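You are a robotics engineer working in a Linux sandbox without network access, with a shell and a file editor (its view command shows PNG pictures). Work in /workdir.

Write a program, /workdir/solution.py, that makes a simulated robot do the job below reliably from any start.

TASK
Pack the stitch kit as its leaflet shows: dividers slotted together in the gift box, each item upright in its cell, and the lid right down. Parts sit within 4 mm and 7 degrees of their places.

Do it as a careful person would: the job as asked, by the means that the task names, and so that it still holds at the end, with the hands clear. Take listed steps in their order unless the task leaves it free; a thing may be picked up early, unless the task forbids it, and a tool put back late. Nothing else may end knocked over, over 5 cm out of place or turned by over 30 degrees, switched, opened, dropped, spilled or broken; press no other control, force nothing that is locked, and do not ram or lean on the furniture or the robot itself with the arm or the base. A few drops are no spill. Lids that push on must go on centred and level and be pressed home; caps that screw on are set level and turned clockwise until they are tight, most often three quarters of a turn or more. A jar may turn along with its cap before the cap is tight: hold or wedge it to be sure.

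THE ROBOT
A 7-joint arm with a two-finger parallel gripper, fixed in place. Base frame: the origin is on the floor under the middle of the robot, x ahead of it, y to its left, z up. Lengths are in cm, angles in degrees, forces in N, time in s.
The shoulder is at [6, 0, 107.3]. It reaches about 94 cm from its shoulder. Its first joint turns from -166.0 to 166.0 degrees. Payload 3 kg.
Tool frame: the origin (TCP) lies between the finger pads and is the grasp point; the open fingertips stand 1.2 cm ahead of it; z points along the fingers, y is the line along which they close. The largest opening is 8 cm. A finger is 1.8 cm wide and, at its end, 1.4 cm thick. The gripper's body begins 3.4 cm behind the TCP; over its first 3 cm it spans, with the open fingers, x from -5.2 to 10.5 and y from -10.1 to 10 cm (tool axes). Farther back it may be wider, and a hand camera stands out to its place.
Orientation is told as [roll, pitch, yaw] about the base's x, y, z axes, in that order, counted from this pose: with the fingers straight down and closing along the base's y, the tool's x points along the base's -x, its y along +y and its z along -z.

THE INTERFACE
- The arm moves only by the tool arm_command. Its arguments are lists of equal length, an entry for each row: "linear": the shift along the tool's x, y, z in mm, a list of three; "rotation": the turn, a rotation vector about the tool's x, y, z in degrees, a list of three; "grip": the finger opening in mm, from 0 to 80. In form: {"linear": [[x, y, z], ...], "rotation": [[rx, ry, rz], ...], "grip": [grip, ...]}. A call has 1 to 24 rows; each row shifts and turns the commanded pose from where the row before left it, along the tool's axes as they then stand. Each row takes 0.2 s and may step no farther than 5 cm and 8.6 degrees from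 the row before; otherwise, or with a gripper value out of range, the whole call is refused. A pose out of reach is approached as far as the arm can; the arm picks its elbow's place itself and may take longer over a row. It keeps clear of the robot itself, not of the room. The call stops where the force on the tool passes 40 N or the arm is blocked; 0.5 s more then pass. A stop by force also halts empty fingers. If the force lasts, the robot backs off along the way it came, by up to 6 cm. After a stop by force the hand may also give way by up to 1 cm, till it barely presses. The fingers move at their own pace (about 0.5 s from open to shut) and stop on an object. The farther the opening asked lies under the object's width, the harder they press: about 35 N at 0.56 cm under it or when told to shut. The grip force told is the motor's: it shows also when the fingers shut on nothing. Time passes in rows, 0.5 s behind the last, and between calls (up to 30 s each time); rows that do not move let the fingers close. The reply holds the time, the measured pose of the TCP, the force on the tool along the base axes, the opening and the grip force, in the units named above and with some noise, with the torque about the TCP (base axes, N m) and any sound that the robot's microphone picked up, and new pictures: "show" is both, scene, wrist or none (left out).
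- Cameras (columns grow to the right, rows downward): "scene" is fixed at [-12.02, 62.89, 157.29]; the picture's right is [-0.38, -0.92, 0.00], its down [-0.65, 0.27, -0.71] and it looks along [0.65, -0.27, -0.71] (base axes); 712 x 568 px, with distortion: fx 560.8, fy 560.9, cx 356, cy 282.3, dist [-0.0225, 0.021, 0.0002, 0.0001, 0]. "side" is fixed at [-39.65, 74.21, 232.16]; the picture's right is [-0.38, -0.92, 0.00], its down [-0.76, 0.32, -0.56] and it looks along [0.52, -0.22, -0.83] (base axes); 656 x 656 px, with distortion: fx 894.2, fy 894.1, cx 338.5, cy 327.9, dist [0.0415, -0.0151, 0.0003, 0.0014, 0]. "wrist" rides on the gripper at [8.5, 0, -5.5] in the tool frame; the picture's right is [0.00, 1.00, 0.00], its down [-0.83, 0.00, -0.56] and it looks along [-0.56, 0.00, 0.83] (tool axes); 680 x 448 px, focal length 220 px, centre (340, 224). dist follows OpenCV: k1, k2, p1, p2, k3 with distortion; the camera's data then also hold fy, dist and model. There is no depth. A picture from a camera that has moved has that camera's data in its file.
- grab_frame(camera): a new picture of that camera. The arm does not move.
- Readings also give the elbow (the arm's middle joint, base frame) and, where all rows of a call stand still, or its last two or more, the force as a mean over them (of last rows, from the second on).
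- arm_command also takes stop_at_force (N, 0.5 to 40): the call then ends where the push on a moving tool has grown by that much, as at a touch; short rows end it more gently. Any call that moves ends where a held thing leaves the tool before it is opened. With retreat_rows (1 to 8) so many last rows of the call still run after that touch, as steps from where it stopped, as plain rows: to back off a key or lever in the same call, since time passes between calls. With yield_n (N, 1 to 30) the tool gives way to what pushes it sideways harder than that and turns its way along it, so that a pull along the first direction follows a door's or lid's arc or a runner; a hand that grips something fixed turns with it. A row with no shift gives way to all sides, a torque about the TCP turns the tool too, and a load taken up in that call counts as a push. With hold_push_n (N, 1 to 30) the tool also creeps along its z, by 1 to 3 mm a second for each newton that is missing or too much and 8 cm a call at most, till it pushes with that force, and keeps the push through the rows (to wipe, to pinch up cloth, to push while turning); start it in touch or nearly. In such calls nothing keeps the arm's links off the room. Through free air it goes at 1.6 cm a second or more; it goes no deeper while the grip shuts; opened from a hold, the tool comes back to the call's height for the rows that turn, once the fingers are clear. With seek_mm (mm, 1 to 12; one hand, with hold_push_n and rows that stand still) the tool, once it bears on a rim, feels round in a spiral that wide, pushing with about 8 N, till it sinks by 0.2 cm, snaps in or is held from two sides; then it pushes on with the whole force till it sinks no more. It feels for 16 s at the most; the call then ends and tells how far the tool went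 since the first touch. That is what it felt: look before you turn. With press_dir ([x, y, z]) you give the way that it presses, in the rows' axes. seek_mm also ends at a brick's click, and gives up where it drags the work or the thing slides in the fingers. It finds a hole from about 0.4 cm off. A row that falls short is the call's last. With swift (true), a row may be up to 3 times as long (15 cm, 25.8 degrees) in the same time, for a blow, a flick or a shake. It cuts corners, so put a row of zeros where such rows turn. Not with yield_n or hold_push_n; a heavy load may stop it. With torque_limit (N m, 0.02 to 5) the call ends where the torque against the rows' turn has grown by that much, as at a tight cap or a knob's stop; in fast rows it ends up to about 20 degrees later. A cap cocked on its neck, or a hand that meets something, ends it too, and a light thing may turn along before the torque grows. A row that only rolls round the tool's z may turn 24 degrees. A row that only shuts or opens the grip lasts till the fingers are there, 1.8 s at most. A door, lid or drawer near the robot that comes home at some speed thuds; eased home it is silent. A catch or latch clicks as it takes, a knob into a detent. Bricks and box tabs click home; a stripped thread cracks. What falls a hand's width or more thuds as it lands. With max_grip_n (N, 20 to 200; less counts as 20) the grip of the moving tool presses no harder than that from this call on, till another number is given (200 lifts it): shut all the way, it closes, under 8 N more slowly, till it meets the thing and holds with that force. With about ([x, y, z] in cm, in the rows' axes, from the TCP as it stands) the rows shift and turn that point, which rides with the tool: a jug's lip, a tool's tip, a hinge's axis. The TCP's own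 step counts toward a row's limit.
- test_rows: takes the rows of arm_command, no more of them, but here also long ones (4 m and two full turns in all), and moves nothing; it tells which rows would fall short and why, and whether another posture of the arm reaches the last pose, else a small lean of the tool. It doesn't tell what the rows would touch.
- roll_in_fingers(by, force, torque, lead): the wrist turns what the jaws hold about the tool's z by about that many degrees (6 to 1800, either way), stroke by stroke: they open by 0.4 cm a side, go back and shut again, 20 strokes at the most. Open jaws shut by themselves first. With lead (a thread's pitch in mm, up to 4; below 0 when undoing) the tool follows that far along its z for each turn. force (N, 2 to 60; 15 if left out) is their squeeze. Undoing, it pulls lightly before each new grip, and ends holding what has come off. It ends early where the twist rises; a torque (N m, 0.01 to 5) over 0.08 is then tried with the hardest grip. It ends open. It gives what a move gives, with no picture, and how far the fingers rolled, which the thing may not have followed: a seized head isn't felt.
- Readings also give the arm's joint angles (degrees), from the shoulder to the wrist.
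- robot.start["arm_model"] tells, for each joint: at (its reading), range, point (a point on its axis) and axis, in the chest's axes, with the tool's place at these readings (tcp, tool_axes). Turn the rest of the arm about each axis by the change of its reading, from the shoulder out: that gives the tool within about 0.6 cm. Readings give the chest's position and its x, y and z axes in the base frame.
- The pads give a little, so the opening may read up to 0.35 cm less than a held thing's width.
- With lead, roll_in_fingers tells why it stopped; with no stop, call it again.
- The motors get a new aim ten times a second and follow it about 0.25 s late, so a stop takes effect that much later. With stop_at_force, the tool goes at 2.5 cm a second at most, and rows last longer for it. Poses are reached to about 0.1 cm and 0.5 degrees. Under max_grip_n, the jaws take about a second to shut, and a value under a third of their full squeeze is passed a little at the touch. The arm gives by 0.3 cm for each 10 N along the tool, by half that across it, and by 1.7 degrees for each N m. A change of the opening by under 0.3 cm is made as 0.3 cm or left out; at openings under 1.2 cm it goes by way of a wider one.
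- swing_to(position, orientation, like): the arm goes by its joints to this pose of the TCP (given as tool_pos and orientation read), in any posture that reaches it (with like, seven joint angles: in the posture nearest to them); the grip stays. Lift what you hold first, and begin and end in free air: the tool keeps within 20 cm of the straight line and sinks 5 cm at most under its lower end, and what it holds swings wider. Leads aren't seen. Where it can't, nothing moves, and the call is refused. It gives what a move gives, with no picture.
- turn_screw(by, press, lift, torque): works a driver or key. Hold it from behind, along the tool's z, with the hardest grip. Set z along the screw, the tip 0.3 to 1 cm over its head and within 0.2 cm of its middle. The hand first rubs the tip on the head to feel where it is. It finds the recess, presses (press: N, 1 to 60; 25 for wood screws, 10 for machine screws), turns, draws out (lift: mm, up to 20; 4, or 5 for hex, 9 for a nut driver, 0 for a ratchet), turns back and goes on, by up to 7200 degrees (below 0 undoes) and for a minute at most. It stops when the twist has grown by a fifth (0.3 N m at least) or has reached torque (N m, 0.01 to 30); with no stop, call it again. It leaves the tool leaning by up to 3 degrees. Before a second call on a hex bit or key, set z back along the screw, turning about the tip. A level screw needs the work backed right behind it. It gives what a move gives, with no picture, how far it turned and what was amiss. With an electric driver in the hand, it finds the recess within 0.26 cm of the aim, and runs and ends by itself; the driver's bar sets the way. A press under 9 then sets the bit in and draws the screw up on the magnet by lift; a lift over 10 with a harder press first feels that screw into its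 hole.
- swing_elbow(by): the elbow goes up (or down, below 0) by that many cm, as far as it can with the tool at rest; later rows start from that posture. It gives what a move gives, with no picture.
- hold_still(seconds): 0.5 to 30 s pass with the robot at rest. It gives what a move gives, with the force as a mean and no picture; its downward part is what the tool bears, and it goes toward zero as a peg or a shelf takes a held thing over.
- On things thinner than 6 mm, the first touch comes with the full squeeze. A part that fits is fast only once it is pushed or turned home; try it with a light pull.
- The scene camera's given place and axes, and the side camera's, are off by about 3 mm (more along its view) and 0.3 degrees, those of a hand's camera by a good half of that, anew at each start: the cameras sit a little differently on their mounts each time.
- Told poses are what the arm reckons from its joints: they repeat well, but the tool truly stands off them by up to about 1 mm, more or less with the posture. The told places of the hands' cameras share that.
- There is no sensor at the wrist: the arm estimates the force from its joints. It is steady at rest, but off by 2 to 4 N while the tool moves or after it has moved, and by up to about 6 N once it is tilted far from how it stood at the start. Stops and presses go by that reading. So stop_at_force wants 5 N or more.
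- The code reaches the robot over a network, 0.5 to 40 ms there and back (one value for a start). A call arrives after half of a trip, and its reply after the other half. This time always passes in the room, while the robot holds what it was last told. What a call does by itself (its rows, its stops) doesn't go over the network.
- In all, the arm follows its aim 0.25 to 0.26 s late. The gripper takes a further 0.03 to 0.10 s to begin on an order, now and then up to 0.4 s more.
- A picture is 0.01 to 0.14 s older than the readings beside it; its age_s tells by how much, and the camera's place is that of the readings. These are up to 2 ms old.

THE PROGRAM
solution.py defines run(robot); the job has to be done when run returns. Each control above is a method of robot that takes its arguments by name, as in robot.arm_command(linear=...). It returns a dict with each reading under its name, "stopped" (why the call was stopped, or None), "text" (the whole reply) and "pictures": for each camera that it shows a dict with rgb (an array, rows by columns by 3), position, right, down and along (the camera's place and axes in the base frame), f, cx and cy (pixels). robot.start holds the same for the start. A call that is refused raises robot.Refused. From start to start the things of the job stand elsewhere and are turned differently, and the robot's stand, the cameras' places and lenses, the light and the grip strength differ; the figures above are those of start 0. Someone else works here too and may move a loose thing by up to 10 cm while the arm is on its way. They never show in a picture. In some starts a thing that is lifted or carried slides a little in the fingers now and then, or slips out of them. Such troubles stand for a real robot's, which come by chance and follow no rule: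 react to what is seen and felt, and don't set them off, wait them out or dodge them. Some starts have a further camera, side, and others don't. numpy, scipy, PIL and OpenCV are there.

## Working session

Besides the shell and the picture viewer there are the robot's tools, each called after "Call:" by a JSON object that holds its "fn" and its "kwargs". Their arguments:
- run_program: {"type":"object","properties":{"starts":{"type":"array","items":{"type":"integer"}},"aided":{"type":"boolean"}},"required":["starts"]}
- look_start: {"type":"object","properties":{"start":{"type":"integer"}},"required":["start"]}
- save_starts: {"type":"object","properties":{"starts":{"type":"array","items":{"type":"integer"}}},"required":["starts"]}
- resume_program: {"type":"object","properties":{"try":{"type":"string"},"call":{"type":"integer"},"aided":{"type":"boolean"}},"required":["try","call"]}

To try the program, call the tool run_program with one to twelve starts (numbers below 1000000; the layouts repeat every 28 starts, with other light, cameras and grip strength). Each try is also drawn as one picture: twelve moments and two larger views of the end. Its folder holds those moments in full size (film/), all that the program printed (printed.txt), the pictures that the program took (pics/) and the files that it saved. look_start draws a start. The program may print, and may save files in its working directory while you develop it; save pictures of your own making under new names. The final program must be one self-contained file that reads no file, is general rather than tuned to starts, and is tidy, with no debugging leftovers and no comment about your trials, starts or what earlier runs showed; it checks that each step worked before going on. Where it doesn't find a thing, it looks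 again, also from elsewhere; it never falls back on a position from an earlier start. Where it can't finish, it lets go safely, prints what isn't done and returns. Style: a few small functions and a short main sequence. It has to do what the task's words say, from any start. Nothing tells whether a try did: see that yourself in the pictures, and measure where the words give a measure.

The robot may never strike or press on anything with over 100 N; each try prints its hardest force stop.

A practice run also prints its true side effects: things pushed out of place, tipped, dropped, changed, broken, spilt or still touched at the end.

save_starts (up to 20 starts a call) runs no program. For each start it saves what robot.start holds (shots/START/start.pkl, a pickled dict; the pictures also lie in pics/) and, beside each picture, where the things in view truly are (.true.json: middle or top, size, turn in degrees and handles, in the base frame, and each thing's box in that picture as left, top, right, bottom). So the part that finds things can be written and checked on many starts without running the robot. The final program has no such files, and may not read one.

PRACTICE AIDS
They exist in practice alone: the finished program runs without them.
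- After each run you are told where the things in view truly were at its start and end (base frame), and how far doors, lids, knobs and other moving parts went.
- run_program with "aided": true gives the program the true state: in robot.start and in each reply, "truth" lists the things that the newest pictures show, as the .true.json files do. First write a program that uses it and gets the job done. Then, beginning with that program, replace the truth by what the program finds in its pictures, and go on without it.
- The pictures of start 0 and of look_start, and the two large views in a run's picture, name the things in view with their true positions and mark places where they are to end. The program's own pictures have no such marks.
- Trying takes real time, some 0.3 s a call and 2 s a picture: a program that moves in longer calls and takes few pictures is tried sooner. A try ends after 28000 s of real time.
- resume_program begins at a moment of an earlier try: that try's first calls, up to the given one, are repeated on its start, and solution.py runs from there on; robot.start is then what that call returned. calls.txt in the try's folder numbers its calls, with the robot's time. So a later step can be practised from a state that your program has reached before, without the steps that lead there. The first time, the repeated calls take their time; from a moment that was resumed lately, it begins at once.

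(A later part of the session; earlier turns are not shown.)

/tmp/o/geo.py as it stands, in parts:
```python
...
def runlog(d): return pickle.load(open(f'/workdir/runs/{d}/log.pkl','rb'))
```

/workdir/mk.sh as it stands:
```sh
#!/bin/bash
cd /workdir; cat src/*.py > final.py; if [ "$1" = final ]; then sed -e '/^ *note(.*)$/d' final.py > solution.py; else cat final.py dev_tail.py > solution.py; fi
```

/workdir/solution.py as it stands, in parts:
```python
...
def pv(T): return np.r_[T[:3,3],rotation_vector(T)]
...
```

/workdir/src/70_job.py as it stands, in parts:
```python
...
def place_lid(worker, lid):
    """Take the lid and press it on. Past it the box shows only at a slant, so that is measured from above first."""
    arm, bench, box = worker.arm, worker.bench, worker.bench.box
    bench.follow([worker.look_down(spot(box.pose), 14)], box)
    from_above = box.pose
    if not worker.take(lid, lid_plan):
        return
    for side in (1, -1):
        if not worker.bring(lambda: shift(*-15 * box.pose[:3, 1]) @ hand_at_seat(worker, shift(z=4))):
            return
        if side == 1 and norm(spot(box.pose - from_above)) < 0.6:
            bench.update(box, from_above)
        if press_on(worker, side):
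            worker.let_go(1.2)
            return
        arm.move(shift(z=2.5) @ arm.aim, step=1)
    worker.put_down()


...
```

Call:
{"fn": "resume_program", "kwargs": {"try": "036_start104", "call": 221, "aided": true}}

```text
start 104: the program ran to its end; ended at 692 s after 82 calls; force stops 0; side effects: kit lid is still touched; picture: runs/043_start104/film.png
truly, at the start (base frame, cm): teal gift box middle [56.2, 35.0, 77.2], turned -45.0 degrees; long divider middle [46.7, 25.4, 76.4], turned -45.0 degrees; short divider middle [62.2, 16.3, 76.4], turned 45.0 degrees; short divider middle [65.9, 12.6, 76.4], turned 45.0 degrees; short divider middle [69.6, 8.9, 76.4], turned 45.0 degrees; short divider middle [73.3, 5.2, 76.4], turned 45.0 degrees; red thread spool middle [29.9, 63.9, 76.8], turned -131.0 degrees; yellow thread spool middle [41.3, 47.5, 76.8], turned 12.0 degrees; green thread spool middle [40.5, 61.2, 76.8], turned -109.0 degrees; blue thread spool middle [40.1, 25.9, 76.8], turned -122.0 degrees; purple thread spool middle [34.5, 34.8, 76.8], turned 63.0 degrees; black thread spool middle [26.1, 57.2, 76.8], turned -80.0 degrees; pink bead pot middle [43.9, 66.8, 76.7], turned -44.0 degrees; brass thimble middle [49.6, 29.8, 76.0], turned 60.0 degrees; orange tape measure middle [21.9, 46.7, 75.7], turned 87.0 degrees; silver pin tin middle [46.9, 59.7, 75.7], turned 52.0 degrees
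truly, at the end (base frame, cm): teal gift box middle [56.3, 37.3, 77.2], turned -46.0 degrees; long divider middle [56.3, 37.3, 76.8], turned -47.0 degrees; short divider middle [57.8, 35.7, 76.8], turned 43.0 degrees; short divider middle [60.8, 32.5, 76.8], turned 43.0 degrees; short divider middle [54.9, 38.8, 76.8], turned 44.0 degrees; short divider middle [51.9, 42.0, 76.8], turned 44.0 degrees; red thread spool middle [52.2, 45.5, 77.2], turned -162.0 degrees; yellow thread spool middle [55.4, 42.3, 77.2], turned -4.0 degrees; green thread spool middle [58.3, 39.2, 77.2], turned -125.0 degrees; blue thread spool middle [61.2, 36.1, 77.2], turned -109.0 degrees; purple thread spool middle [64.3, 32.7, 77.2], turned 60.0 degrees; black thread spool middle [60.2, 29.0, 77.2], turned -112.0 degrees; pink bead pot middle [48.2, 41.6, 77.1], turned -59.0 degrees; brass thimble middle [54.2, 35.4, 76.4], turned 74.0 degrees; orange tape measure middle [57.2, 32.4, 76.1], turned 56.0 degrees; silver pin tin middle [51.3, 38.5, 76.1], turned 36.0 degrees
1 (0, 0, 0) True boxerr [-0.45  0.41 -0.12] moved [-0.56  0.14  0.  ] [0. 0. 0.] [ 0.11 -0.    1.2 ] [-0.  -0.1 -0.1] 
-1 (0, 0, 0) True boxerr [-0.38  0.26 -0.54] moved [ 0.07  0.49 -1.  ] [0. 0. 0.] [ 0.11 -0.    1.21] [-0.   0.1 -0.1] 
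1 (0.25, 0.25, 0) True boxerr [-0.4   0.22 -0.28] moved [-0.85 -0.28  0.  ] [0. 0. 0.] [ 0.16 -0.03  1.06] [ 1.3  0.1 -0.1] 
-1 (-0.25, -0.25, 0) True boxerr [-0.18  0.06 -0.37] moved [ 0.21  0.5  -1.  ] [0. 0. 0.] [ 0.26 -0.01  1.1 ] [1.2 0.1 0. ] 
1 (-0.25, -0.25, 0) True boxerr [-0.18  0.11  0.52] moved [-0.07  0.21  0.  ] [0. 0. 0.] [ 0.12 -0.01  1.2 ] [ 0.4  0.2 -0.1] 
-1 (0.25, 0.25, 0) True boxerr [-0.09  0.1   0.75] moved [-0.07  0.07  0.  ] [0. 0. 0.] [ 0.21 -0.    1.13] [ 0.8  0.3 -0. ] 
1 (0.25, -0.25, 0) True boxerr [-0.06  0.04  0.51] moved [-0.43  0.    0.  ] [0. 0. 0.] [0.11 0.   1.21] [ 0.1  0.3 -0. ] 
-1 (0.25, -0.25, 0) True boxerr [-0.01  0.04  0.62] moved [0.15 0.57 0.  ] [0. 0. 0.] [ 0.14 -0.    1.18] [ 0.3  0.1 -0. ] 
1 (0, 0, 1) True boxerr [-0.09 -0.03  0.57] moved [-0.29 -0.29  1.  ] [0. 0. 0.] [ 0.1  -0.    1.21] [ 0.   0.1 -0.1] 
-1 (0, 0, -1) True boxerr [-0.07  0.06  0.55] moved [0.21 0.21 0.  ] [0. 0. 0.] [ 0.1 -0.   1.2] [ 0.1  0.2 -0. ]
```

```bash
cd /workdir && export OMP_NUM_THREADS=1 OPENBLAS_NUM_THREADS=1 && sed -i 's/norm(spot(box.pose - from_above)) < 0.6/norm(spot(box.pose - from_above)) < 1/' src/70_job.py && ./mk.sh && awk -F'[][]' '$2>=26 && $2<=96' runs/038_start129/notes.txt | cut -c1-130 | grep -v then; python3 - <<'EOF'
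import geo,numpy as np
L=geo.runlog('038_start129')
uv=lambda c:np.round([(c[0]-c[1])*.7071,(c[0]+c[1])*.7071,c[2]],2)
for i in list(range(33,46))+list(range(68,79)):
    n,k,r=L[i]; T=r['truth']; t=np.array(r['tool_pos'])
    s=min([x for x in T if 'short' in x['name']],key=lambda x:np.linalg.norm(np.array(x['centre'])-t))
    print(i,len(k['linear']),uv(t),r['orientation'],r['ft_force'],r['gripper_width'],'box',[uv(x['centre']) for x in T if 'teal' in x['name']],'div',uv(s['centre']),s['yaw'],s['tilt'])
EOF
```

```text
[27] follow gift box 0.82 [-0.09  0.03  0.02 -0.   -0.    0.09]
[27] inspect long divider 0.55 [ 0.   -0.07 -0.04 -1.75 -0.07 -0.33]
[28] follow short divider 0.62 [ 0.07  0.03 -0.    0.    0.    0.04]
[30] take short divider 0.00 [ 2.6  0.   1.3  0.  -0.   0. ] [  71.2    11.01   77.87   68.82 -166.32    0.  ]
[31] closed 0.20
[33] held short divider [-0.01  0.01 -0.05  0.    0.33 -0.07] 
[33] follow gift box 0.86 [ 0.04  0.02 -0.02 -0.   -0.    0.02]
[36] held short divider [-0.03  0.   -0.   -0.   -0.02  0.06] 
[36] follow gift box 0.70 [-0.03  0.01 -0.02 -0.   -0.   -0.05]
[36] follow long divider 0.65 [-0.03  0.05  0.02  1.52 -0.3  -0.19]
[41] slot 0.06 0.00 [-0.04 -0.06 -0.06  0.1   0.32  0.28]
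[42] held short divider [-0.2  -0.    0.01 -0.    0.   -0.02] 
[42] follow long divider 0.58 [ 0.03  0.01  0.03 -0.    0.    0.04]
[45] follow gift box 0.80 [ 0.62 -0.01  0.04  0.   -0.    0.86]
[45] inspect short divider 0.58 [ 0.09 -0.01 -0.02 -0.03  0.01  1.8 ]
[46] follow short divider 0.60 [ 0.05  0.05 -0.    0.    0.   -0.03]
[48] take short divider -0.01 [ 2.6  0.   1.3  0.  -0.   0. ] [  74.85    7.3    77.83   68.84 -166.31    0.  ]
[49] closed 0.24
[51] held short divider [ 0.07  0.02 -0.04  0.    0.29  0.07] 
[51] follow gift box 0.86 [-0.   -0.01 -0.   -0.   -0.   -0.05]
[54] held short divider [-0.01  0.    0.04 -0.   -0.35  0.06] 
[54] follow gift box 0.65 [-0.04  0.05 -0.   -0.   -0.    0.1 ]
[54] follow long divider 0.59 [ 0.06 -0.   -0.   -0.    0.   -0.07]
[59] slot 0.06 -0.05 [ 0.02 -0.02 -0.06 -0.   -0.05 -0.15]
[62] follow gift box 0.70 [-0.02 -0.02  0.01  0.   -0.   -0.08]
[62] inspect short divider 0.58 [ 0.04 -0.11 -0.01  0.04 -0.01  0.05]
[63] follow short divider 0.59 [-0.09 -0.03 -0.    0.   -0.   -0.27]
[65] take short divider 0.03 [ -2.6   0.    1.3   0.   -0.  180. ] [  78.57    3.62   77.82   68.62 -166.41    0.  ]
[66] closed 0.20
[68] held short divider [-0.02  0.01 -0.02  0.   -0.29 -0.2 ] 
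[68] follow gift box 0.88 [ 0.05  0.01 -0.03 -0.   -0.   -0.05]
[71] held short divider [ 0.01 -0.    0.01 -0.    0.1  -0.02] 
[71] follow gift box 0.64 [-0.    0.06  0.01 -0.   -0.   -0.38]
[71] follow long divider 0.62 [-0.05  0.   -0.   -0.    0.   -0.08]
[76] STOP stopped in row 5: the force on the tool changed by as much as was asked; the commanded pose now lies on the row's line, 
[76] slot 0.09 0.03 [-0.    0.04 -0.09  0.1   0.39  0.1 ]
[79] follow gift box 0.82 [ 0.51 -0.01  0.03 -0.    0.    0.35]
[79] inspect short divider 0.58 [ 0.03  0.04 -0.03 -0.31  0.02  0.24]
[80] follow short divider 0.63 [ 0.11  0.03 -0.   -0.    0.   -0.16]
[82] take short divider 0.01 [ 2.6  0.   1.3  0.  -0.   0. ] [  82.26   -0.01   77.85   68.82 -166.32    0.  ]
[83] closed 0.20
[85] held short divider [-0.01 -0.01 -0.03 -0.    0.36 -0.23] 
[85] follow gift box 0.88 [-0.02  0.02 -0.05 -0.   -0.    0.  ]
[88] held short divider [-0.01 -0.    0.02  0.   -0.05 -0.08] 
[88] follow gift box 0.68 [ 0.    0.04 -0.03 -0.   -0.    0.03]
[88] follow long divider 0.57 [-0.08  0.02 -0.   -0.    0.   -0.  ]
[93] slot 0.13 0.07 [-0.06  0.01 -0.13  0.1   0.31  0.46]
[96] follow gift box 0.76 [ 0.32 -0.01  0.02  0.    0.   -0.17]
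[96] inspect short divider 0.61 [ 0.04 -0.01  0.06  2.19 -0.02 -0.37]
[96] plan purple spool 0.00
33 11 [21.86 67.   87.36] [0.0, 0.4, 66.4] [-2.0, -0.2, -0.6] 0.2 box [array([24.96, 64.56, 77.2 ])] div [22.84 64.56 85.9 ] 66.0 1
34 12 [21.87 67.04 83.64] [-0.1, -0.3, 66.9] [-0.3, -0.6, 1.7] 0.2 box [array([24.96, 64.56, 77.2 ])] div [22.84 64.56 82.1 ] 67.0 1
35 7 [21.85 66.96 82.04] [-0.1, -0.3, 66.9] [1.1, 1.1, 0.4] 0.2 box [array([24.96, 64.56, 77.2 ])] div [22.84 64.56 80.5 ] 67.0 1
36 6 [22.88 67.16 81.81] [-0.1, -0.1, 44.8] [0.0, 0.0, 0.3] 0.2 box [array([24.96, 64.56, 77.2 ])] div [22.91 64.49 80.3 ] 45.0 1
37 3 [22.79 67.21 81.43] [-0.1, -0.1, 44.3] [-0.5, 0.6, 0.4] 0.2 box [array([24.96, 64.56, 77.2 ])] div [22.77 64.63 79.9 ] 44.0 1
38 4 [22.87 67.22 80.69] [0.0, -0.1, 44.8] [1.2, -0.6, 0.3] 0.2 box [array([24.96, 64.56, 77.2 ])] div [22.84 64.56 79.2 ] 45.0 1
39 4 [22.88 67.22 80.03] [0.0, -0.1, 44.8] [0.7, 0.2, 0.8] 0.2 box [array([24.96, 64.56, 77.2 ])] div [22.84 64.56 78.5 ] 45.0 1
40 4 [22.88 67.19 79.26] [0.0, -0.1, 44.3] [0.7, -0.7, 2.4] 0.2 box [array([24.96, 64.56, 77.2 ])] div [22.84 64.56 77.8 ] 44.0 1
41 6 [22.92 67.26 78.27] [-0.1, 0.2, 44.3] [0.5, -0.7, 5.9] 0.2 box [array([24.96, 64.56, 77.2 ])] div [22.84 64.56 76.8 ] 44.0 1
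42 2 [22.92 67.27 78.27] [-0.1, 0.2, 44.3] [0.8, -0.5, 5.8] 0.2 box [array([24.96, 64.56, 77.2 ])] div [22.91 64.63 76.8 ] 44.0 1
43 3 [22.93 67.27 78.28] [-0.1, 0.2, 44.3] [1.0, 0.5, 0.2] 1.2 box [array([25.53, 64.56, 77.2 ])] div [23.41 64.56 76.8 ] 47.0 0
44 3 [22.85 67.19 80.94] [0.2, -0.1, 44.6] [0.4, 0.2, 0.3] 1.2 box [array([25.53, 64.56, 77.2 ])] div [23.41 64.56 76.8 ] 47.0 0
45 6 [22.34 74.18 85.34] [0.2, -0.2, 44.6] [-0.9, 0.4, 0.9] 7.96 box [array([25.53, 64.56, 77.2 ])] div [23.41 64.56 76.8 ] 47.0 0
68 12 [26.71 67.15 87.44] [0.0, -0.3, 67.2] [0.4, -0.9, 0.7] 0.2 box [array([25.53, 64.56, 77.2 ])] div [27.72 64.63 86.  ] 67.0 2
69 12 [26.71 67.08 83.69] [-0.1, -0.3, 67.7] [0.8, 1.0, 0.8] 0.2 box [array([25.53, 64.56, 77.2 ])] div [27.79 64.56 82.2 ] 68.0 2
70 7 [26.75 67.11 82.07] [0.2, -0.7, 67.7] [-0.6, -0.9, 1.1] 0.2 box [array([25.53, 64.56, 77.2 ])] div [27.79 64.56 80.6 ] 68.0 2
71 6 [27.73 67.37 81.8 ] [0.1, -0.6, 45.6] [0.2, 0.0, 0.6] 0.2 box [array([25.53, 64.56, 77.2 ])] div [27.72 64.63 80.3 ] 46.0 2
72 3 [27.66 67.25 81.38] [0.1, -0.6, 45.6] [0.4, 0.3, 1.4] 0.2 box [array([25.53, 64.56, 77.2 ])] div [27.65 64.56 79.9 ] 46.0 2
73 4 [27.7  67.34 80.68] [0.1, -0.7, 45.1] [0.0, -0.3, 0.1] 0.2 box [array([25.53, 64.56, 77.2 ])] div [27.72 64.63 79.2 ] 45.0 2
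74 4 [27.75 67.32 80.  ] [0.1, -0.7, 45.1] [0.0, -0.9, 0.0] 0.2 box [array([25.53, 64.56, 77.2 ])] div [27.72 64.63 78.5 ] 45.0 2
75 4 [27.81 67.29 79.34] [-0.1, 0.0, 45.1] [-1.0, -0.6, -1.1] 0.2 box [array([25.53, 64.56, 77.2 ])] div [27.79 64.56 77.9 ] 45.0 1
76 6 [27.69 67.29 78.29] [-0.1, 0.0, 45.1] [-0.2, -1.5, 1.1] 0.2 box [array([25.53, 64.56, 77.2 ])] div [27.65 64.56 76.8 ] 45.0 1
77 3 [27.69 67.29 78.29] [-0.1, 0.0, 45.1] [0.9, -0.5, 0.1] 1.2 box [array([26.02, 64.63, 77.2 ])] div [28.14 64.63 76.8 ] 46.0 0
78 3 [27.7  67.37 81.23] [-0.1, 0.0, 45.1] [1.3, 0.5, -0.2] 1.2 box [array([26.02, 64.63, 77.2 ])] div [28.14 64.63 76.8 ] 46.0 0
```

```bash
cd /workdir && ./mk.sh final && grep -c "note\|pv(" solution.py; awk 'length>120' solution.py; python3 -c "import solution" && cp solution.py old/final_044.py && cp -r src old/src_044
```

```text
0
```

Call:
{"fn": "run_program", "kwargs": {"starts": [132,133,134,135,136,137,138,139,140,141,142,157], "aided": false}}

```text
start 132: the program ran to its end; ended at 617 s after 251 calls; force stops 0; side effects: none; picture: runs/044_start132/film.png
truly, at the start (base frame, cm): teal gift box middle [56.2, 35.0, 77.2], turned -45.0 degrees; long divider middle [46.7, 25.5, 76.4], turned -45.0 degrees; short divider middle [62.2, 16.3, 76.4], turned 45.0 degrees; short divider middle [65.9, 12.6, 76.4], turned 45.0 degrees; short divider middle [69.6, 8.9, 76.4], turned 45.0 degrees; short divider middle [73.3, 5.2, 76.4], turned 45.0 degrees; red thread spool middle [29.8, 63.9, 76.8], turned -131.0 degrees; yellow thread spool middle [41.3, 47.5, 76.8], turned 12.0 degrees; green thread spool middle [40.4, 61.2, 76.8], turned -109.0 degrees; blue thread spool middle [40.1, 26.0, 76.8], turned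 -122.0 degrees; purple thread spool middle [34.5, 34.8, 76.8], turned 63.0 degrees; black thread spool middle [26.1, 57.2, 76.8], turned -80.0 degrees; pink bead pot middle [43.9, 66.8, 76.7], turned -44.0 degrees; brass thimble middle [49.6, 29.8, 76.0], turned 60.0 degrees; orange tape measure middle [21.8, 46.7, 75.7], turned 88.0 degrees; silver pin tin middle [46.9, 59.8, 75.7], turned 52.0 degrees
truly, at the end (base frame, cm): teal gift box middle [56.3, 35.3, 77.2], turned -46.0 degrees; long divider middle [56.3, 35.3, 76.8], turned -46.0 degrees; short divider middle [51.7, 39.9, 76.8], turned 45.0 degrees; short divider middle [60.8, 30.7, 76.8], turned 44.0 degrees; short divider middle [54.8, 36.9, 76.8], turned 44.0 degrees; short divider middle [57.8, 33.8, 76.8], turned 44.0 degrees; red thread spool middle [52.2, 43.4, 77.2], turned -161.0 degrees; yellow thread spool middle [55.3, 40.3, 77.2], turned -3.0 degrees; green thread spool middle [58.4, 37.2, 77.2], turned -125.0 degrees; blue thread spool middle [61.3, 34.1, 77.2], turned -123.0 degrees; purple thread spool middle [64.2, 31.0, 77.2], turned 62.0 degrees; black thread spool middle [60.4, 27.0, 77.2], turned -109.0 degrees; pink bead pot middle [48.4, 39.5, 77.1], turned -54.0 degrees; brass thimble middle [54.4, 33.3, 76.4], turned 75.0 degrees; orange tape measure middle [57.3, 30.2, 76.1], turned 57.0 degrees; silver pin tin middle [51.2, 36.4, 76.1], turned 34.0 degrees
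The kit is packed.

start 133: the program ran to its end; ended at 583 s after 238 calls; force stops 0; side effects: none; picture: runs/044_start133/film.png
truly, at the start (base frame, cm): teal gift box middle [52.7, 38.5, 77.2], turned -45.0 degrees; long divider middle [43.1, 29.0, 76.4], turned -45.0 degrees; short divider middle [58.7, 19.8, 76.4], turned 45.0 degrees; short divider middle [62.4, 16.1, 76.4], turned 45.0 degrees; short divider middle [66.0, 12.4, 76.4], turned 45.0 degrees; short divider middle [69.7, 8.8, 76.4], turned 45.0 degrees; red thread spool middle [36.9, 28.3, 76.8], turned 40.0 degrees; yellow thread spool middle [24.4, 44.6, 76.8], turned 12.0 degrees; green thread spool middle [19.0, 59.0, 76.8], turned 120.0 degrees; blue thread spool middle [28.2, 64.5, 76.8], turned 153.0 degrees; purple thread spool middle [35.8, 54.2, 76.8], turned -70.0 degrees; black thread spool middle [43.6, 66.7, 76.8], turned 179.0 degrees; pink bead pot middle [37.8, 68.4, 76.7], turned 150.0 degrees; brass thimble middle [30.2, 53.5, 76.0], turned -110.0 degrees; orange tape measure middle [14.9, 54.7, 75.7], turned 112.0 degrees; silver pin tin middle [25.3, 69.2, 75.4], turned 35.0 degrees
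truly, at the end (base frame, cm): teal gift box middle [52.8, 38.7, 77.2], turned -45.0 degrees; long divider middle [52.9, 38.7, 76.8], turned -45.0 degrees; short divider middle [54.4, 37.2, 76.8], turned 44.0 degrees; short divider middle [57.5, 34.1, 76.8], turned 46.0 degrees; short divider middle [51.4, 40.2, 76.8], turned 45.0 degrees; short divider middle [48.3, 43.2, 76.8], turned 45.0 degrees; red thread spool middle [48.7, 46.7, 77.2], turned 40.0 degrees; yellow thread spool middle [51.8, 43.6, 77.2], turned -18.0 degrees; green thread spool middle [54.9, 40.4, 77.2], turned 90.0 degrees; blue thread spool middle [57.8, 37.6, 77.2], turned 124.0 degrees; purple thread spool middle [61.0, 34.6, 77.2], turned -85.0 degrees; black thread spool middle [56.9, 30.5, 77.2], turned 165.0 degrees; pink bead pot middle [44.9, 42.8, 77.1], turned 135.0 degrees; brass thimble middle [50.9, 36.7, 76.4], turned -125.0 degrees; orange tape measure middle [53.9, 33.7, 76.1], turned 82.0 degrees; silver pin tin middle [47.9, 39.9, 76.1], turned -61.0 degrees
The kit is packed.

start 134: the program ran to its end; ended at 579 s after 238 calls; force stops 0; side effects: none; picture: runs/044_start134/film.png
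truly, at the start (base frame, cm): teal gift box middle [56.2, 42.1, 77.2], turned -45.0 degrees; long divider middle [46.7, 32.5, 76.4], turned -45.0 degrees; short divider middle [62.2, 23.3, 76.4], turned 45.0 degrees; short divider middle [65.9, 19.6, 76.4], turned 45.0 degrees; short divider middle [69.6, 16.0, 76.4], turned 45.0 degrees; short divider middle [73.3, 12.3, 76.4], turned 45.0 degrees; red thread spool middle [49.8, 24.6, 76.8], turned -118.0 degrees; yellow thread spool middle [32.2, 66.0, 76.8], turned -130.0 degrees; green thread spool middle [35.3, 56.3, 76.8], turned 69.0 degrees; blue thread spool middle [29.4, 58.3, 76.8], turned -40.0 degrees; purple thread spool middle [33.5, 41.5, 76.8], turned 23.0 degrees; black thread spool middle [38.6, 60.2, 76.8], turned 44.0 degrees; pink bead pot middle [40.0, 67.4, 76.7], turned -77.0 degrees; brass thimble middle [55.2, 18.2, 76.0], turned -23.0 degrees; orange tape measure middle [37.7, 50.0, 75.7], turned 72.0 degrees; silver pin tin middle [27.6, 46.5, 75.7], turned 52.0 degrees
truly, at the end (base frame, cm): teal gift box middle [56.1, 42.0, 77.2], turned -45.0 degrees; long divider middle [56.1, 42.0, 76.8], turned -45.0 degrees; short divider middle [57.6, 40.5, 76.8], turned 45.0 degrees; short divider middle [51.5, 46.6, 76.8], turned 45.0 degrees; short divider middle [54.6, 43.5, 76.8], turned 45.0 degrees; short divider middle [60.7, 37.4, 76.8], turned 45.0 degrees; red thread spool middle [52.0, 50.1, 77.2], turned -102.0 degrees; yellow thread spool middle [54.9, 47.0, 77.2], turned -160.0 degrees; green thread spool middle [58.0, 43.9, 77.2], turned 54.0 degrees; blue thread spool middle [61.1, 40.9, 77.2], turned -70.0 degrees; purple thread spool middle [64.1, 38.0, 77.2], turned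 9.0 degrees; black thread spool middle [60.3, 34.0, 77.2], turned 30.0 degrees; pink bead pot middle [48.1, 46.1, 77.1], turned -91.0 degrees; brass thimble middle [54.3, 40.1, 76.4], turned 7.0 degrees; orange tape measure middle [57.2, 37.0, 76.1], turned 58.0 degrees; silver pin tin middle [51.1, 43.1, 76.1], turned 37.0 degrees
The kit is packed.

start 135: the program ran to its end; ended at 695 s after 277 calls; force stops 0; side effects: none; picture: runs/044_start135/film.png
truly, at the start (base frame, cm): teal gift box middle [59.8, 38.5, 77.2], turned -45.0 degrees; long divider middle [50.2, 29.0, 76.4], turned -45.0 degrees; short divider middle [65.8, 19.8, 76.4], turned 45.0 degrees; short divider middle [69.4, 16.1, 76.4], turned 45.0 degrees; short divider middle [73.1, 12.4, 76.4], turned 45.0 degrees; short divider middle [76.8, 8.8, 76.4], turned 45.0 degrees; red thread spool middle [42.0, 62.9, 76.8], turned -17.0 degrees; yellow thread spool middle [46.2, 40.2, 76.8], turned -132.0 degrees; green thread spool middle [52.9, 67.0, 76.8], turned 55.0 degrees; blue thread spool middle [48.6, 24.3, 76.8], turned -159.0 degrees; purple thread spool middle [41.2, 33.1, 76.8], turned 116.0 degrees; black thread spool middle [31.1, 56.6, 76.8], turned 124.0 degrees; pink bead pot middle [75.4, 40.0, 76.7], turned -118.0 degrees; brass thimble middle [45.0, 50.5, 76.0], turned 43.0 degrees; orange tape measure middle [38.9, 68.7, 75.7], turned -20.0 degrees; silver pin tin middle [54.0, 31.0, 75.7], turned -125.0 degrees
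truly, at the end (base frame, cm): teal gift box middle [59.6, 38.9, 77.2], turned -46.0 degrees; long divider middle [59.6, 38.9, 76.8], turned -46.0 degrees; short divider middle [55.1, 43.5, 76.8], turned 44.0 degrees; short divider middle [64.2, 34.2, 76.8], turned 44.0 degrees; short divider middle [58.2, 40.4, 76.8], turned 45.0 degrees; short divider middle [61.2, 37.4, 76.8], turned 44.0 degrees; red thread spool middle [55.5, 46.8, 77.2], turned -32.0 degrees; yellow thread spool middle [58.6, 43.7, 77.2], turned -132.0 degrees; green thread spool middle [61.4, 40.7, 77.2], turned 32.0 degrees; blue thread spool middle [64.5, 37.5, 77.2], turned -146.0 degrees; purple thread spool middle [67.5, 34.7, 77.2], turned 120.0 degrees; black thread spool middle [63.7, 30.8, 77.2], turned 117.0 degrees; pink bead pot middle [51.7, 43.1, 77.1], turned -102.0 degrees; brass thimble middle [57.6, 36.8, 76.4], turned 27.0 degrees; orange tape measure middle [60.6, 33.8, 76.1], turned -35.0 degrees; silver pin tin middle [54.5, 39.9, 76.1], turned -109.0 degrees
The kit is packed.

start 136: the program ran to its end; ended at 613 s after 250 calls; force stops 0; side effects: none; picture: runs/044_start136/film.png
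truly, at the start (base frame, cm): teal gift box middle [56.2, 27.9, 77.2], turned -45.0 degrees; long divider middle [46.7, 18.4, 76.4], turned -45.0 degrees; short divider middle [62.2, 9.2, 76.4], turned 45.0 degrees; short divider middle [65.9, 5.5, 76.4], turned 45.0 degrees; short divider middle [69.6, 1.8, 76.4], turned 45.0 degrees; short divider middle [73.3, -1.9, 76.4], turned 45.0 degrees; red thread spool middle [36.4, 36.4, 76.8], turned 131.0 degrees; yellow thread spool middle [28.6, 40.3, 76.8], turned 29.0 degrees; green thread spool middle [34.7, 55.4, 76.8], turned 62.0 degrees; blue thread spool middle [40.6, 45.2, 76.8], turned 109.0 degrees; purple thread spool middle [31.7, 28.7, 76.8], turned 167.0 degrees; black thread spool middle [38.1, 58.6, 76.8], turned -132.0 degrees; pink bead pot middle [44.1, 57.3, 76.7], turned -1.0 degrees; brass thimble middle [20.2, 38.6, 76.0], turned 144.0 degrees; orange tape measure middle [26.1, 48.3, 75.7], turned -72.0 degrees; silver pin tin middle [33.4, 43.6, 75.7], turned -62.0 degrees
truly, at the end (base frame, cm): teal gift box middle [56.7, 28.1, 77.2], turned -45.0 degrees; long divider middle [56.8, 28.1, 76.8], turned -45.0 degrees; short divider middle [52.2, 32.7, 76.8], turned 45.0 degrees; short divider middle [61.3, 23.5, 76.8], turned 44.0 degrees; short divider middle [55.2, 29.6, 76.8], turned 44.0 degrees; short divider middle [58.3, 26.5, 76.8], turned 44.0 degrees; red thread spool middle [52.6, 36.1, 77.2], turned 130.0 degrees; yellow thread spool middle [55.7, 32.9, 77.2], turned 13.0 degrees; green thread spool middle [58.7, 29.8, 77.2], turned 47.0 degrees; blue thread spool middle [61.8, 26.9, 77.2], turned 95.0 degrees; purple thread spool middle [64.7, 23.9, 77.2], turned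 167.0 degrees; black thread spool middle [60.7, 19.9, 77.2], turned -147.0 degrees; pink bead pot middle [48.7, 32.3, 77.1], turned -16.0 degrees; brass thimble middle [54.9, 26.1, 76.4], turned 117.0 degrees; orange tape measure middle [57.8, 23.1, 76.1], turned -104.0 degrees; silver pin tin middle [51.6, 29.1, 76.1], turned -76.0 degrees
The kit is packed.

start 137: the program ran to its end; ended at 647 s after 268 calls; force stops 0; side effects: none; picture: runs/044_start137/film.png
truly, at the start (base frame, cm): teal gift box middle [56.2, 27.9, 77.2], turned -45.0 degrees; long divider middle [46.7, 18.4, 76.4], turned -45.0 degrees; short divider middle [62.2, 9.2, 76.4], turned 45.0 degrees; short divider middle [65.9, 5.5, 76.4], turned 45.0 degrees; short divider middle [69.6, 1.8, 76.4], turned 45.0 degrees; short divider middle [73.3, -1.9, 76.4], turned 45.0 degrees; red thread spool middle [46.5, 47.3, 76.8], turned 73.0 degrees; yellow thread spool middle [26.0, 58.7, 75.4], turned 49.0 degrees; green thread spool middle [33.0, 31.7, 76.8], turned -27.0 degrees; blue thread spool middle [41.3, 31.1, 76.8], turned 83.0 degrees; purple thread spool middle [47.2, 55.4, 76.8], turned 76.0 degrees; black thread spool middle [35.9, 24.4, 76.8], turned -74.0 degrees; pink bead pot middle [21.1, 48.1, 76.7], turned -22.0 degrees; brass thimble middle [33.3, 57.3, 76.0], turned 37.0 degrees; orange tape measure middle [37.6, 51.3, 75.7], turned 134.0 degrees; silver pin tin middle [27.0, 34.1, 75.7], turned -37.0 degrees
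truly, at the end (base frame, cm): teal gift box middle [55.7, 28.7, 77.2], turned -46.0 degrees; long divider middle [55.8, 28.6, 76.8], turned -46.0 degrees; short divider middle [51.2, 33.3, 76.8], turned 44.0 degrees; short divider middle [60.2, 24.0, 76.8], turned 44.0 degrees; short divider middle [57.3, 27.1, 76.8], turned 44.0 degrees; short divider middle [54.3, 30.2, 76.8], turned 44.0 degrees; red thread spool middle [51.8, 36.8, 77.2], turned 72.0 degrees; yellow thread spool middle [54.7, 33.6, 77.2], turned -7.0 degrees; green thread spool middle [57.8, 30.5, 77.2], turned -27.0 degrees; blue thread spool middle [60.7, 27.4, 77.2], turned 84.0 degrees; purple thread spool middle [63.8, 24.3, 77.2], turned 60.0 degrees; black thread spool middle [59.7, 20.5, 77.2], turned -75.0 degrees; pink bead pot middle [47.7, 32.9, 77.1], turned -52.0 degrees; brass thimble middle [53.8, 26.7, 76.4], turned 23.0 degrees; orange tape measure middle [56.8, 23.6, 76.1], turned 119.0 degrees; silver pin tin middle [50.8, 29.8, 76.1], turned -53.0 degrees
The kit is packed.

start 138: the program ran to its end; ended at 665 s after 276 calls; force stops 0; side effects: none; picture: runs/044_start138/film.png
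truly, at the start (base frame, cm): teal gift box middle [63.3, 35.0, 77.2], turned -45.0 degrees; long divider middle [53.7, 25.4, 76.4], turned -45.0 degrees; short divider middle [69.3, 16.2, 76.4], turned 45.0 degrees; short divider middle [73.0, 12.6, 76.4], turned 45.0 degrees; short divider middle [76.7, 8.9, 76.4], turned 45.0 degrees; short divider middle [80.3, 5.2, 76.4], turned 45.0 degrees; red thread spool middle [50.9, 58.0, 76.8], turned -102.0 degrees; yellow thread spool middle [57.4, 59.0, 76.8], turned -14.0 degrees; green thread spool middle [39.5, 33.2, 76.8], turned -43.0 degrees; blue thread spool middle [29.1, 61.6, 75.4], turned 39.0 degrees; purple thread spool middle [56.8, 52.5, 76.8], turned -120.0 degrees; black thread spool middle [52.8, 32.8, 76.8], turned 96.0 degrees; pink bead pot middle [35.9, 68.9, 75.5], turned 47.0 degrees; brass thimble middle [27.6, 51.8, 76.0], turned 83.0 degrees; orange tape measure middle [35.4, 45.4, 75.7], turned -114.0 degrees; silver pin tin middle [47.7, 62.3, 75.7], turned -63.0 degrees
truly, at the end (base frame, cm): teal gift box middle [63.0, 35.0, 77.2], turned -45.0 degrees; long divider middle [63.0, 35.0, 76.8], turned -45.0 degrees; short divider middle [64.5, 33.5, 76.8], turned 45.0 degrees; short divider middle [58.4, 39.5, 76.8], turned 45.0 degrees; short divider middle [61.5, 36.6, 76.8], turned 46.0 degrees; short divider middle [67.6, 30.5, 76.8], turned 45.0 degrees; red thread spool middle [58.9, 43.0, 77.2], turned -102.0 degrees; yellow thread spool middle [61.8, 40.0, 77.2], turned -14.0 degrees; green thread spool middle [65.0, 36.9, 77.2], turned -44.0 degrees; blue thread spool middle [68.0, 33.9, 77.2], turned -61.0 degrees; purple thread spool middle [71.1, 30.9, 77.2], turned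 -120.0 degrees; black thread spool middle [67.2, 27.0, 77.2], turned 103.0 degrees; pink bead pot middle [55.0, 39.2, 77.1], turned -126.0 degrees; brass thimble middle [61.1, 33.1, 76.4], turned 67.0 degrees; orange tape measure middle [64.2, 30.1, 76.1], turned -129.0 degrees; silver pin tin middle [58.0, 36.0, 76.1], turned -79.0 degrees
The kit is packed.

start 139: the program ran to its end; ended at 679 s after 270 calls; force stops 0; side effects: none; picture: runs/044_start139/film.png
truly, at the start (base frame, cm): teal gift box middle [56.2, 35.0, 77.2], turned -45.0 degrees; long divider middle [46.7, 25.5, 76.4], turned -45.0 degrees; short divider middle [62.2, 16.3, 76.4], turned 45.0 degrees; short divider middle [65.9, 12.6, 76.4], turned 45.0 degrees; short divider middle [69.6, 8.9, 76.4], turned 45.0 degrees; short divider middle [73.3, 5.2, 76.4], turned 45.0 degrees; red thread spool middle [48.8, 68.0, 75.4], turned 133.0 degrees; yellow thread spool middle [48.5, 54.4, 76.8], turned -176.0 degrees; green thread spool middle [27.8, 48.3, 76.8], turned 92.0 degrees; blue thread spool middle [51.3, 15.8, 76.8], turned 152.0 degrees; purple thread spool middle [33.5, 57.4, 76.8], turned 52.0 degrees; black thread spool middle [35.0, 68.2, 76.8], turned 103.0 degrees; pink bead pot middle [39.5, 64.6, 76.7], turned -47.0 degrees; brass thimble middle [22.8, 54.4, 76.0], turned 88.0 degrees; orange tape measure middle [32.2, 36.3, 75.7], turned -97.0 degrees; silver pin tin middle [39.8, 24.2, 75.5], turned 6.0 degrees
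truly, at the end (base frame, cm): teal gift box middle [56.1, 35.0, 77.2], turned -45.0 degrees; long divider middle [56.1, 35.1, 76.8], turned -46.0 degrees; short divider middle [57.6, 33.6, 76.8], turned 45.0 degrees; short divider middle [60.6, 30.4, 76.8], turned 44.0 degrees; short divider middle [54.6, 36.6, 76.8], turned 45.0 degrees; short divider middle [51.5, 39.7, 76.8], turned 44.0 degrees; red thread spool middle [52.0, 43.0, 77.2], turned 90.0 degrees; yellow thread spool middle [55.0, 40.1, 77.2], turned -176.0 degrees; green thread spool middle [58.1, 36.9, 77.2], turned 77.0 degrees; blue thread spool middle [61.1, 33.9, 77.2], turned -178.0 degrees; purple thread spool middle [64.1, 30.8, 77.2], turned 36.0 degrees; black thread spool middle [60.2, 27.0, 77.2], turned 87.0 degrees; pink bead pot middle [48.0, 39.4, 77.1], turned -62.0 degrees; brass thimble middle [54.1, 33.1, 76.4], turned 58.0 degrees; orange tape measure middle [57.2, 30.0, 76.1], turned -112.0 degrees; silver pin tin middle [51.2, 36.3, 76.1], turned 23.0 degrees
The kit is packed.

start 140: the program ran to its end; ended at 592 s after 233 calls; force stops 0; side effects: none; picture: runs/044_start140/film.png
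truly, at the start (base frame, cm): teal gift box middle [63.3, 42.1, 77.2], turned -45.0 degrees; long divider middle [53.7, 32.5, 76.4], turned -45.0 degrees; short divider middle [69.3, 23.3, 76.4], turned 45.0 degrees; short divider middle [73.0, 19.6, 76.4], turned 45.0 degrees; short divider middle [76.7, 16.0, 76.4], turned 45.0 degrees; short divider middle [80.3, 12.3, 76.4], turned 45.0 degrees; red thread spool middle [63.7, 30.3, 76.8], turned 31.0 degrees; yellow thread spool middle [46.0, 72.6, 76.8], turned 8.0 degrees; green thread spool middle [26.0, 54.6, 76.8], turned 156.0 degrees; blue thread spool middle [58.1, 33.6, 76.8], turned -69.0 degrees; purple thread spool middle [29.0, 63.5, 76.8], turned -6.0 degrees; black thread spool middle [37.0, 69.2, 76.8], turned 80.0 degrees; pink bead pot middle [49.4, 68.2, 76.7], turned 0.0 degrees; brass thimble middle [33.8, 45.8, 76.0], turned 31.0 degrees; orange tape measure middle [56.2, 66.8, 75.7], turned -137.0 degrees; silver pin tin middle [52.9, 61.5, 75.7], turned 139.0 degrees
truly, at the end (base frame, cm): teal gift box middle [63.2, 42.6, 77.2], turned -45.0 degrees; long divider middle [63.2, 42.6, 76.8], turned -46.0 degrees; short divider middle [67.7, 38.0, 76.8], turned 44.0 degrees; short divider middle [58.6, 47.3, 76.8], turned 44.0 degrees; short divider middle [64.7, 41.1, 76.8], turned 44.0 degrees; short divider middle [61.7, 44.2, 76.8], turned 45.0 degrees; red thread spool middle [59.1, 50.6, 77.2], turned 46.0 degrees; yellow thread spool middle [62.0, 47.8, 77.2], turned -7.0 degrees; green thread spool middle [65.1, 44.6, 77.2], turned 126.0 degrees; blue thread spool middle [68.0, 41.5, 77.2], turned -54.0 degrees; purple thread spool middle [71.1, 38.4, 77.2], turned -36.0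 degrees; black thread spool middle [67.1, 34.5, 77.2], turned 65.0 degrees; pink bead pot middle [55.3, 46.9, 77.1], turned -15.0 degrees; brass thimble middle [61.1, 40.6, 76.4], turned 16.0 degrees; orange tape measure middle [64.2, 37.5, 76.1], turned -152.0 degrees; silver pin tin middle [58.1, 43.8, 76.1], turned 124.0 degrees
The kit is packed.

start 141: the program ran to its end; ended at 641 s after 263 calls; force stops 0; side effects: none; picture: runs/044_start141/film.png
truly, at the start (base frame, cm): teal gift box middle [49.1, 42.1, 77.2], turned -45.0 degrees; long divider middle [39.6, 32.5, 76.4], turned -45.0 degrees; short divider middle [55.2, 23.3, 76.4], turned 45.0 degrees; short divider middle [58.8, 19.7, 76.4], turned 45.0 degrees; short divider middle [62.5, 16.0, 76.4], turned 45.0 degrees; short divider middle [66.2, 12.3, 76.4], turned 45.0 degrees; red thread spool middle [20.8, 69.9, 76.8], turned -65.0 degrees; yellow thread spool middle [35.6, 30.9, 76.8], turned 26.0 degrees; green thread spool middle [15.6, 60.1, 76.8], turned -59.0 degrees; blue thread spool middle [46.1, 31.5, 76.8], turned -85.0 degrees; purple thread spool middle [21.4, 61.4, 76.8], turned 11.0 degrees; black thread spool middle [31.7, 54.5, 76.8], turned -54.0 degrees; pink bead pot middle [25.2, 73.0, 76.7], turned -85.0 degrees; brass thimble middle [27.4, 52.4, 76.0], turned 157.0 degrees; orange tape measure middle [29.0, 34.8, 75.4], turned 14.0 degrees; silver pin tin middle [36.5, 74.8, 75.7], turned 103.0 degrees
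truly, at the end (base frame, cm): teal gift box middle [49.4, 42.5, 77.2], turned -46.0 degrees; long divider middle [49.4, 42.5, 76.8], turned -46.0 degrees; short divider middle [50.9, 41.0, 76.8], turned 43.0 degrees; short divider middle [53.9, 37.9, 76.8], turned 43.0 degrees; short divider middle [48.0, 44.0, 76.8], turned 44.0 degrees; short divider middle [45.0, 47.1, 76.8], turned 44.0 degrees; red thread spool middle [45.7, 50.5, 77.2], turned -95.0 degrees; yellow thread spool middle [48.4, 47.6, 77.2], turned 26.0 degrees; green thread spool middle [51.4, 44.4, 77.2], turned -89.0 degrees; blue thread spool middle [54.3, 41.2, 77.2], turned -85.0 degrees; purple thread spool middle [57.3, 38.1, 77.2], turned -19.0 degrees; black thread spool middle [53.4, 34.2, 77.2], turned -70.0 degrees; pink bead pot middle [41.4, 46.9, 77.1], turned -115.0 degrees; brass thimble middle [47.3, 40.6, 76.4], turned 127.0 degrees; orange tape measure middle [50.4, 37.5, 76.1], turned 17.0 degrees; silver pin tin middle [44.4, 43.7, 76.1], turned 73.0 degrees
The red spool stands in its cell, but 3.2 mm off its place.
The kit is packed.

start 142: the program ran to its end; ended at 590 s after 247 calls; force stops 0; side effects: none; picture: runs/044_start142/film.png
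truly, at the start (base frame, cm): teal gift box middle [59.8, 38.5, 77.2], turned -45.0 degrees; long divider middle [49.9, 28.6, 76.4], turned -44.0 degrees; short divider middle [65.6, 19.6, 76.4], turned 46.0 degrees; short divider middle [69.3, 15.9, 76.4], turned 46.0 degrees; short divider middle [73.0, 12.3, 76.4], turned 46.0 degrees; short divider middle [76.7, 8.7, 76.4], turned 46.0 degrees; red thread spool middle [40.2, 67.5, 76.8], turned -160.0 degrees; yellow thread spool middle [23.2, 54.8, 76.8], turned -149.0 degrees; green thread spool middle [35.7, 44.9, 76.8], turned 20.0 degrees; blue thread spool middle [74.7, 37.5, 76.8], turned -137.0 degrees; purple thread spool middle [32.1, 62.4, 76.8], turned 151.0 degrees; black thread spool middle [37.1, 60.7, 76.8], turned 127.0 degrees; pink bead pot middle [44.5, 57.7, 76.7], turned -177.0 degrees; brass thimble middle [51.5, 64.5, 76.0], turned 96.0 degrees; orange tape measure middle [25.2, 46.1, 75.7], turned 138.0 degrees; silver pin tin middle [41.3, 52.3, 75.7], turned 121.0 degrees
truly, at the end (base frame, cm): teal gift box middle [59.8, 38.6, 77.2], turned -45.0 degrees; long divider middle [59.8, 38.7, 76.8], turned -45.0 degrees; short divider middle [55.3, 43.2, 76.8], turned 45.0 degrees; short divider middle [64.4, 34.1, 76.8], turned 46.0 degrees; short divider middle [58.3, 40.2, 76.8], turned 46.0 degrees; short divider middle [61.3, 37.2, 76.8], turned 45.0 degrees; red thread spool middle [55.6, 46.8, 77.2], turned -175.0 degrees; yellow thread spool middle [58.7, 43.7, 77.2], turned -179.0 degrees; green thread spool middle [61.8, 40.6, 77.2], turned 5.0 degrees; blue thread spool middle [64.8, 37.6, 77.2], turned -121.0 degrees; purple thread spool middle [67.9, 34.6, 77.2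], turned 121.0 degrees; black thread spool middle [64.0, 30.6, 77.2], turned 112.0 degrees; pink bead pot middle [51.8, 42.8, 77.1], turned 168.0 degrees; brass thimble middle [57.9, 36.6, 76.4], turned 88.0 degrees; orange tape measure middle [61.0, 33.8, 76.1], turned 124.0 degrees; silver pin tin middle [54.9, 39.7, 76.1], turned 106.0 degrees
The kit is packed.

start 157: the program ran to its end; ended at 555 s after 232 calls; force stops 0; side effects: none; picture: runs/044_start157/film.png
truly, at the start (base frame, cm): teal gift box middle [63.3, 27.9, 77.2], turned -45.0 degrees; long divider middle [53.7, 18.4, 76.4], turned -45.0 degrees; short divider middle [69.3, 9.2, 76.4], turned 45.0 degrees; short divider middle [73.0, 5.5, 76.4], turned 45.0 degrees; short divider middle [76.7, 1.8, 76.4], turned 45.0 degrees; short divider middle [80.3, -1.8, 76.4], turned 45.0 degrees; red thread spool middle [35.3, 38.4, 76.8], turned -46.0 degrees; yellow thread spool middle [44.5, 60.5, 76.8], turned -126.0 degrees; green thread spool middle [28.7, 41.6, 76.8], turned 92.0 degrees; blue thread spool middle [60.5, 19.5, 76.8], turned 43.0 degrees; purple thread spool middle [47.2, 41.4, 76.8], turned -178.0 degrees; black thread spool middle [41.7, 56.7, 76.8], turned -141.0 degrees; pink bead pot middle [59.2, 49.0, 76.7], turned -128.0 degrees; brass thimble middle [49.0, 18.9, 76.0], turned -142.0 degrees; orange tape measure middle [37.0, 53.0, 75.7], turned -81.0 degrees; silver pin tin middle [32.0, 49.4, 75.7], turned 171.0 degrees
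truly, at the end (base frame, cm): teal gift box middle [63.0, 28.0, 77.2], turned -46.0 degrees; long divider middle [63.1, 28.0, 76.8], turned -46.0 degrees; short divider middle [64.6, 26.5, 76.8], turned 45.0 degrees; short divider middle [58.5, 32.6, 76.8], turned 45.0 degrees; short divider middle [61.5, 29.5, 76.8], turned 44.0 degrees; short divider middle [67.6, 23.4, 76.8], turned 44.0 degrees; red thread spool middle [59.0, 36.1, 77.2], turned -61.0 degrees; yellow thread spool middle [62.0, 33.1, 77.2], turned -141.0 degrees; green thread spool middle [65.0, 29.9, 77.2], turned 77.0 degrees; blue thread spool middle [68.1, 26.9, 77.2], turned 43.0 degrees; purple thread spool middle [71.1, 23.7, 77.2], turned -177.0 degrees; black thread spool middle [67.0, 19.8, 77.2], turned -156.0 degrees; pink bead pot middle [55.1, 32.3, 77.1], turned -128.0 degrees; brass thimble middle [61.1, 26.0, 76.4], turned -127.0 degrees; orange tape measure middle [64.0, 23.0, 76.1], turned -96.0 degrees; silver pin tin middle [58.0, 29.0, 76.1], turned 156.0 degrees
The kit is packed.
```

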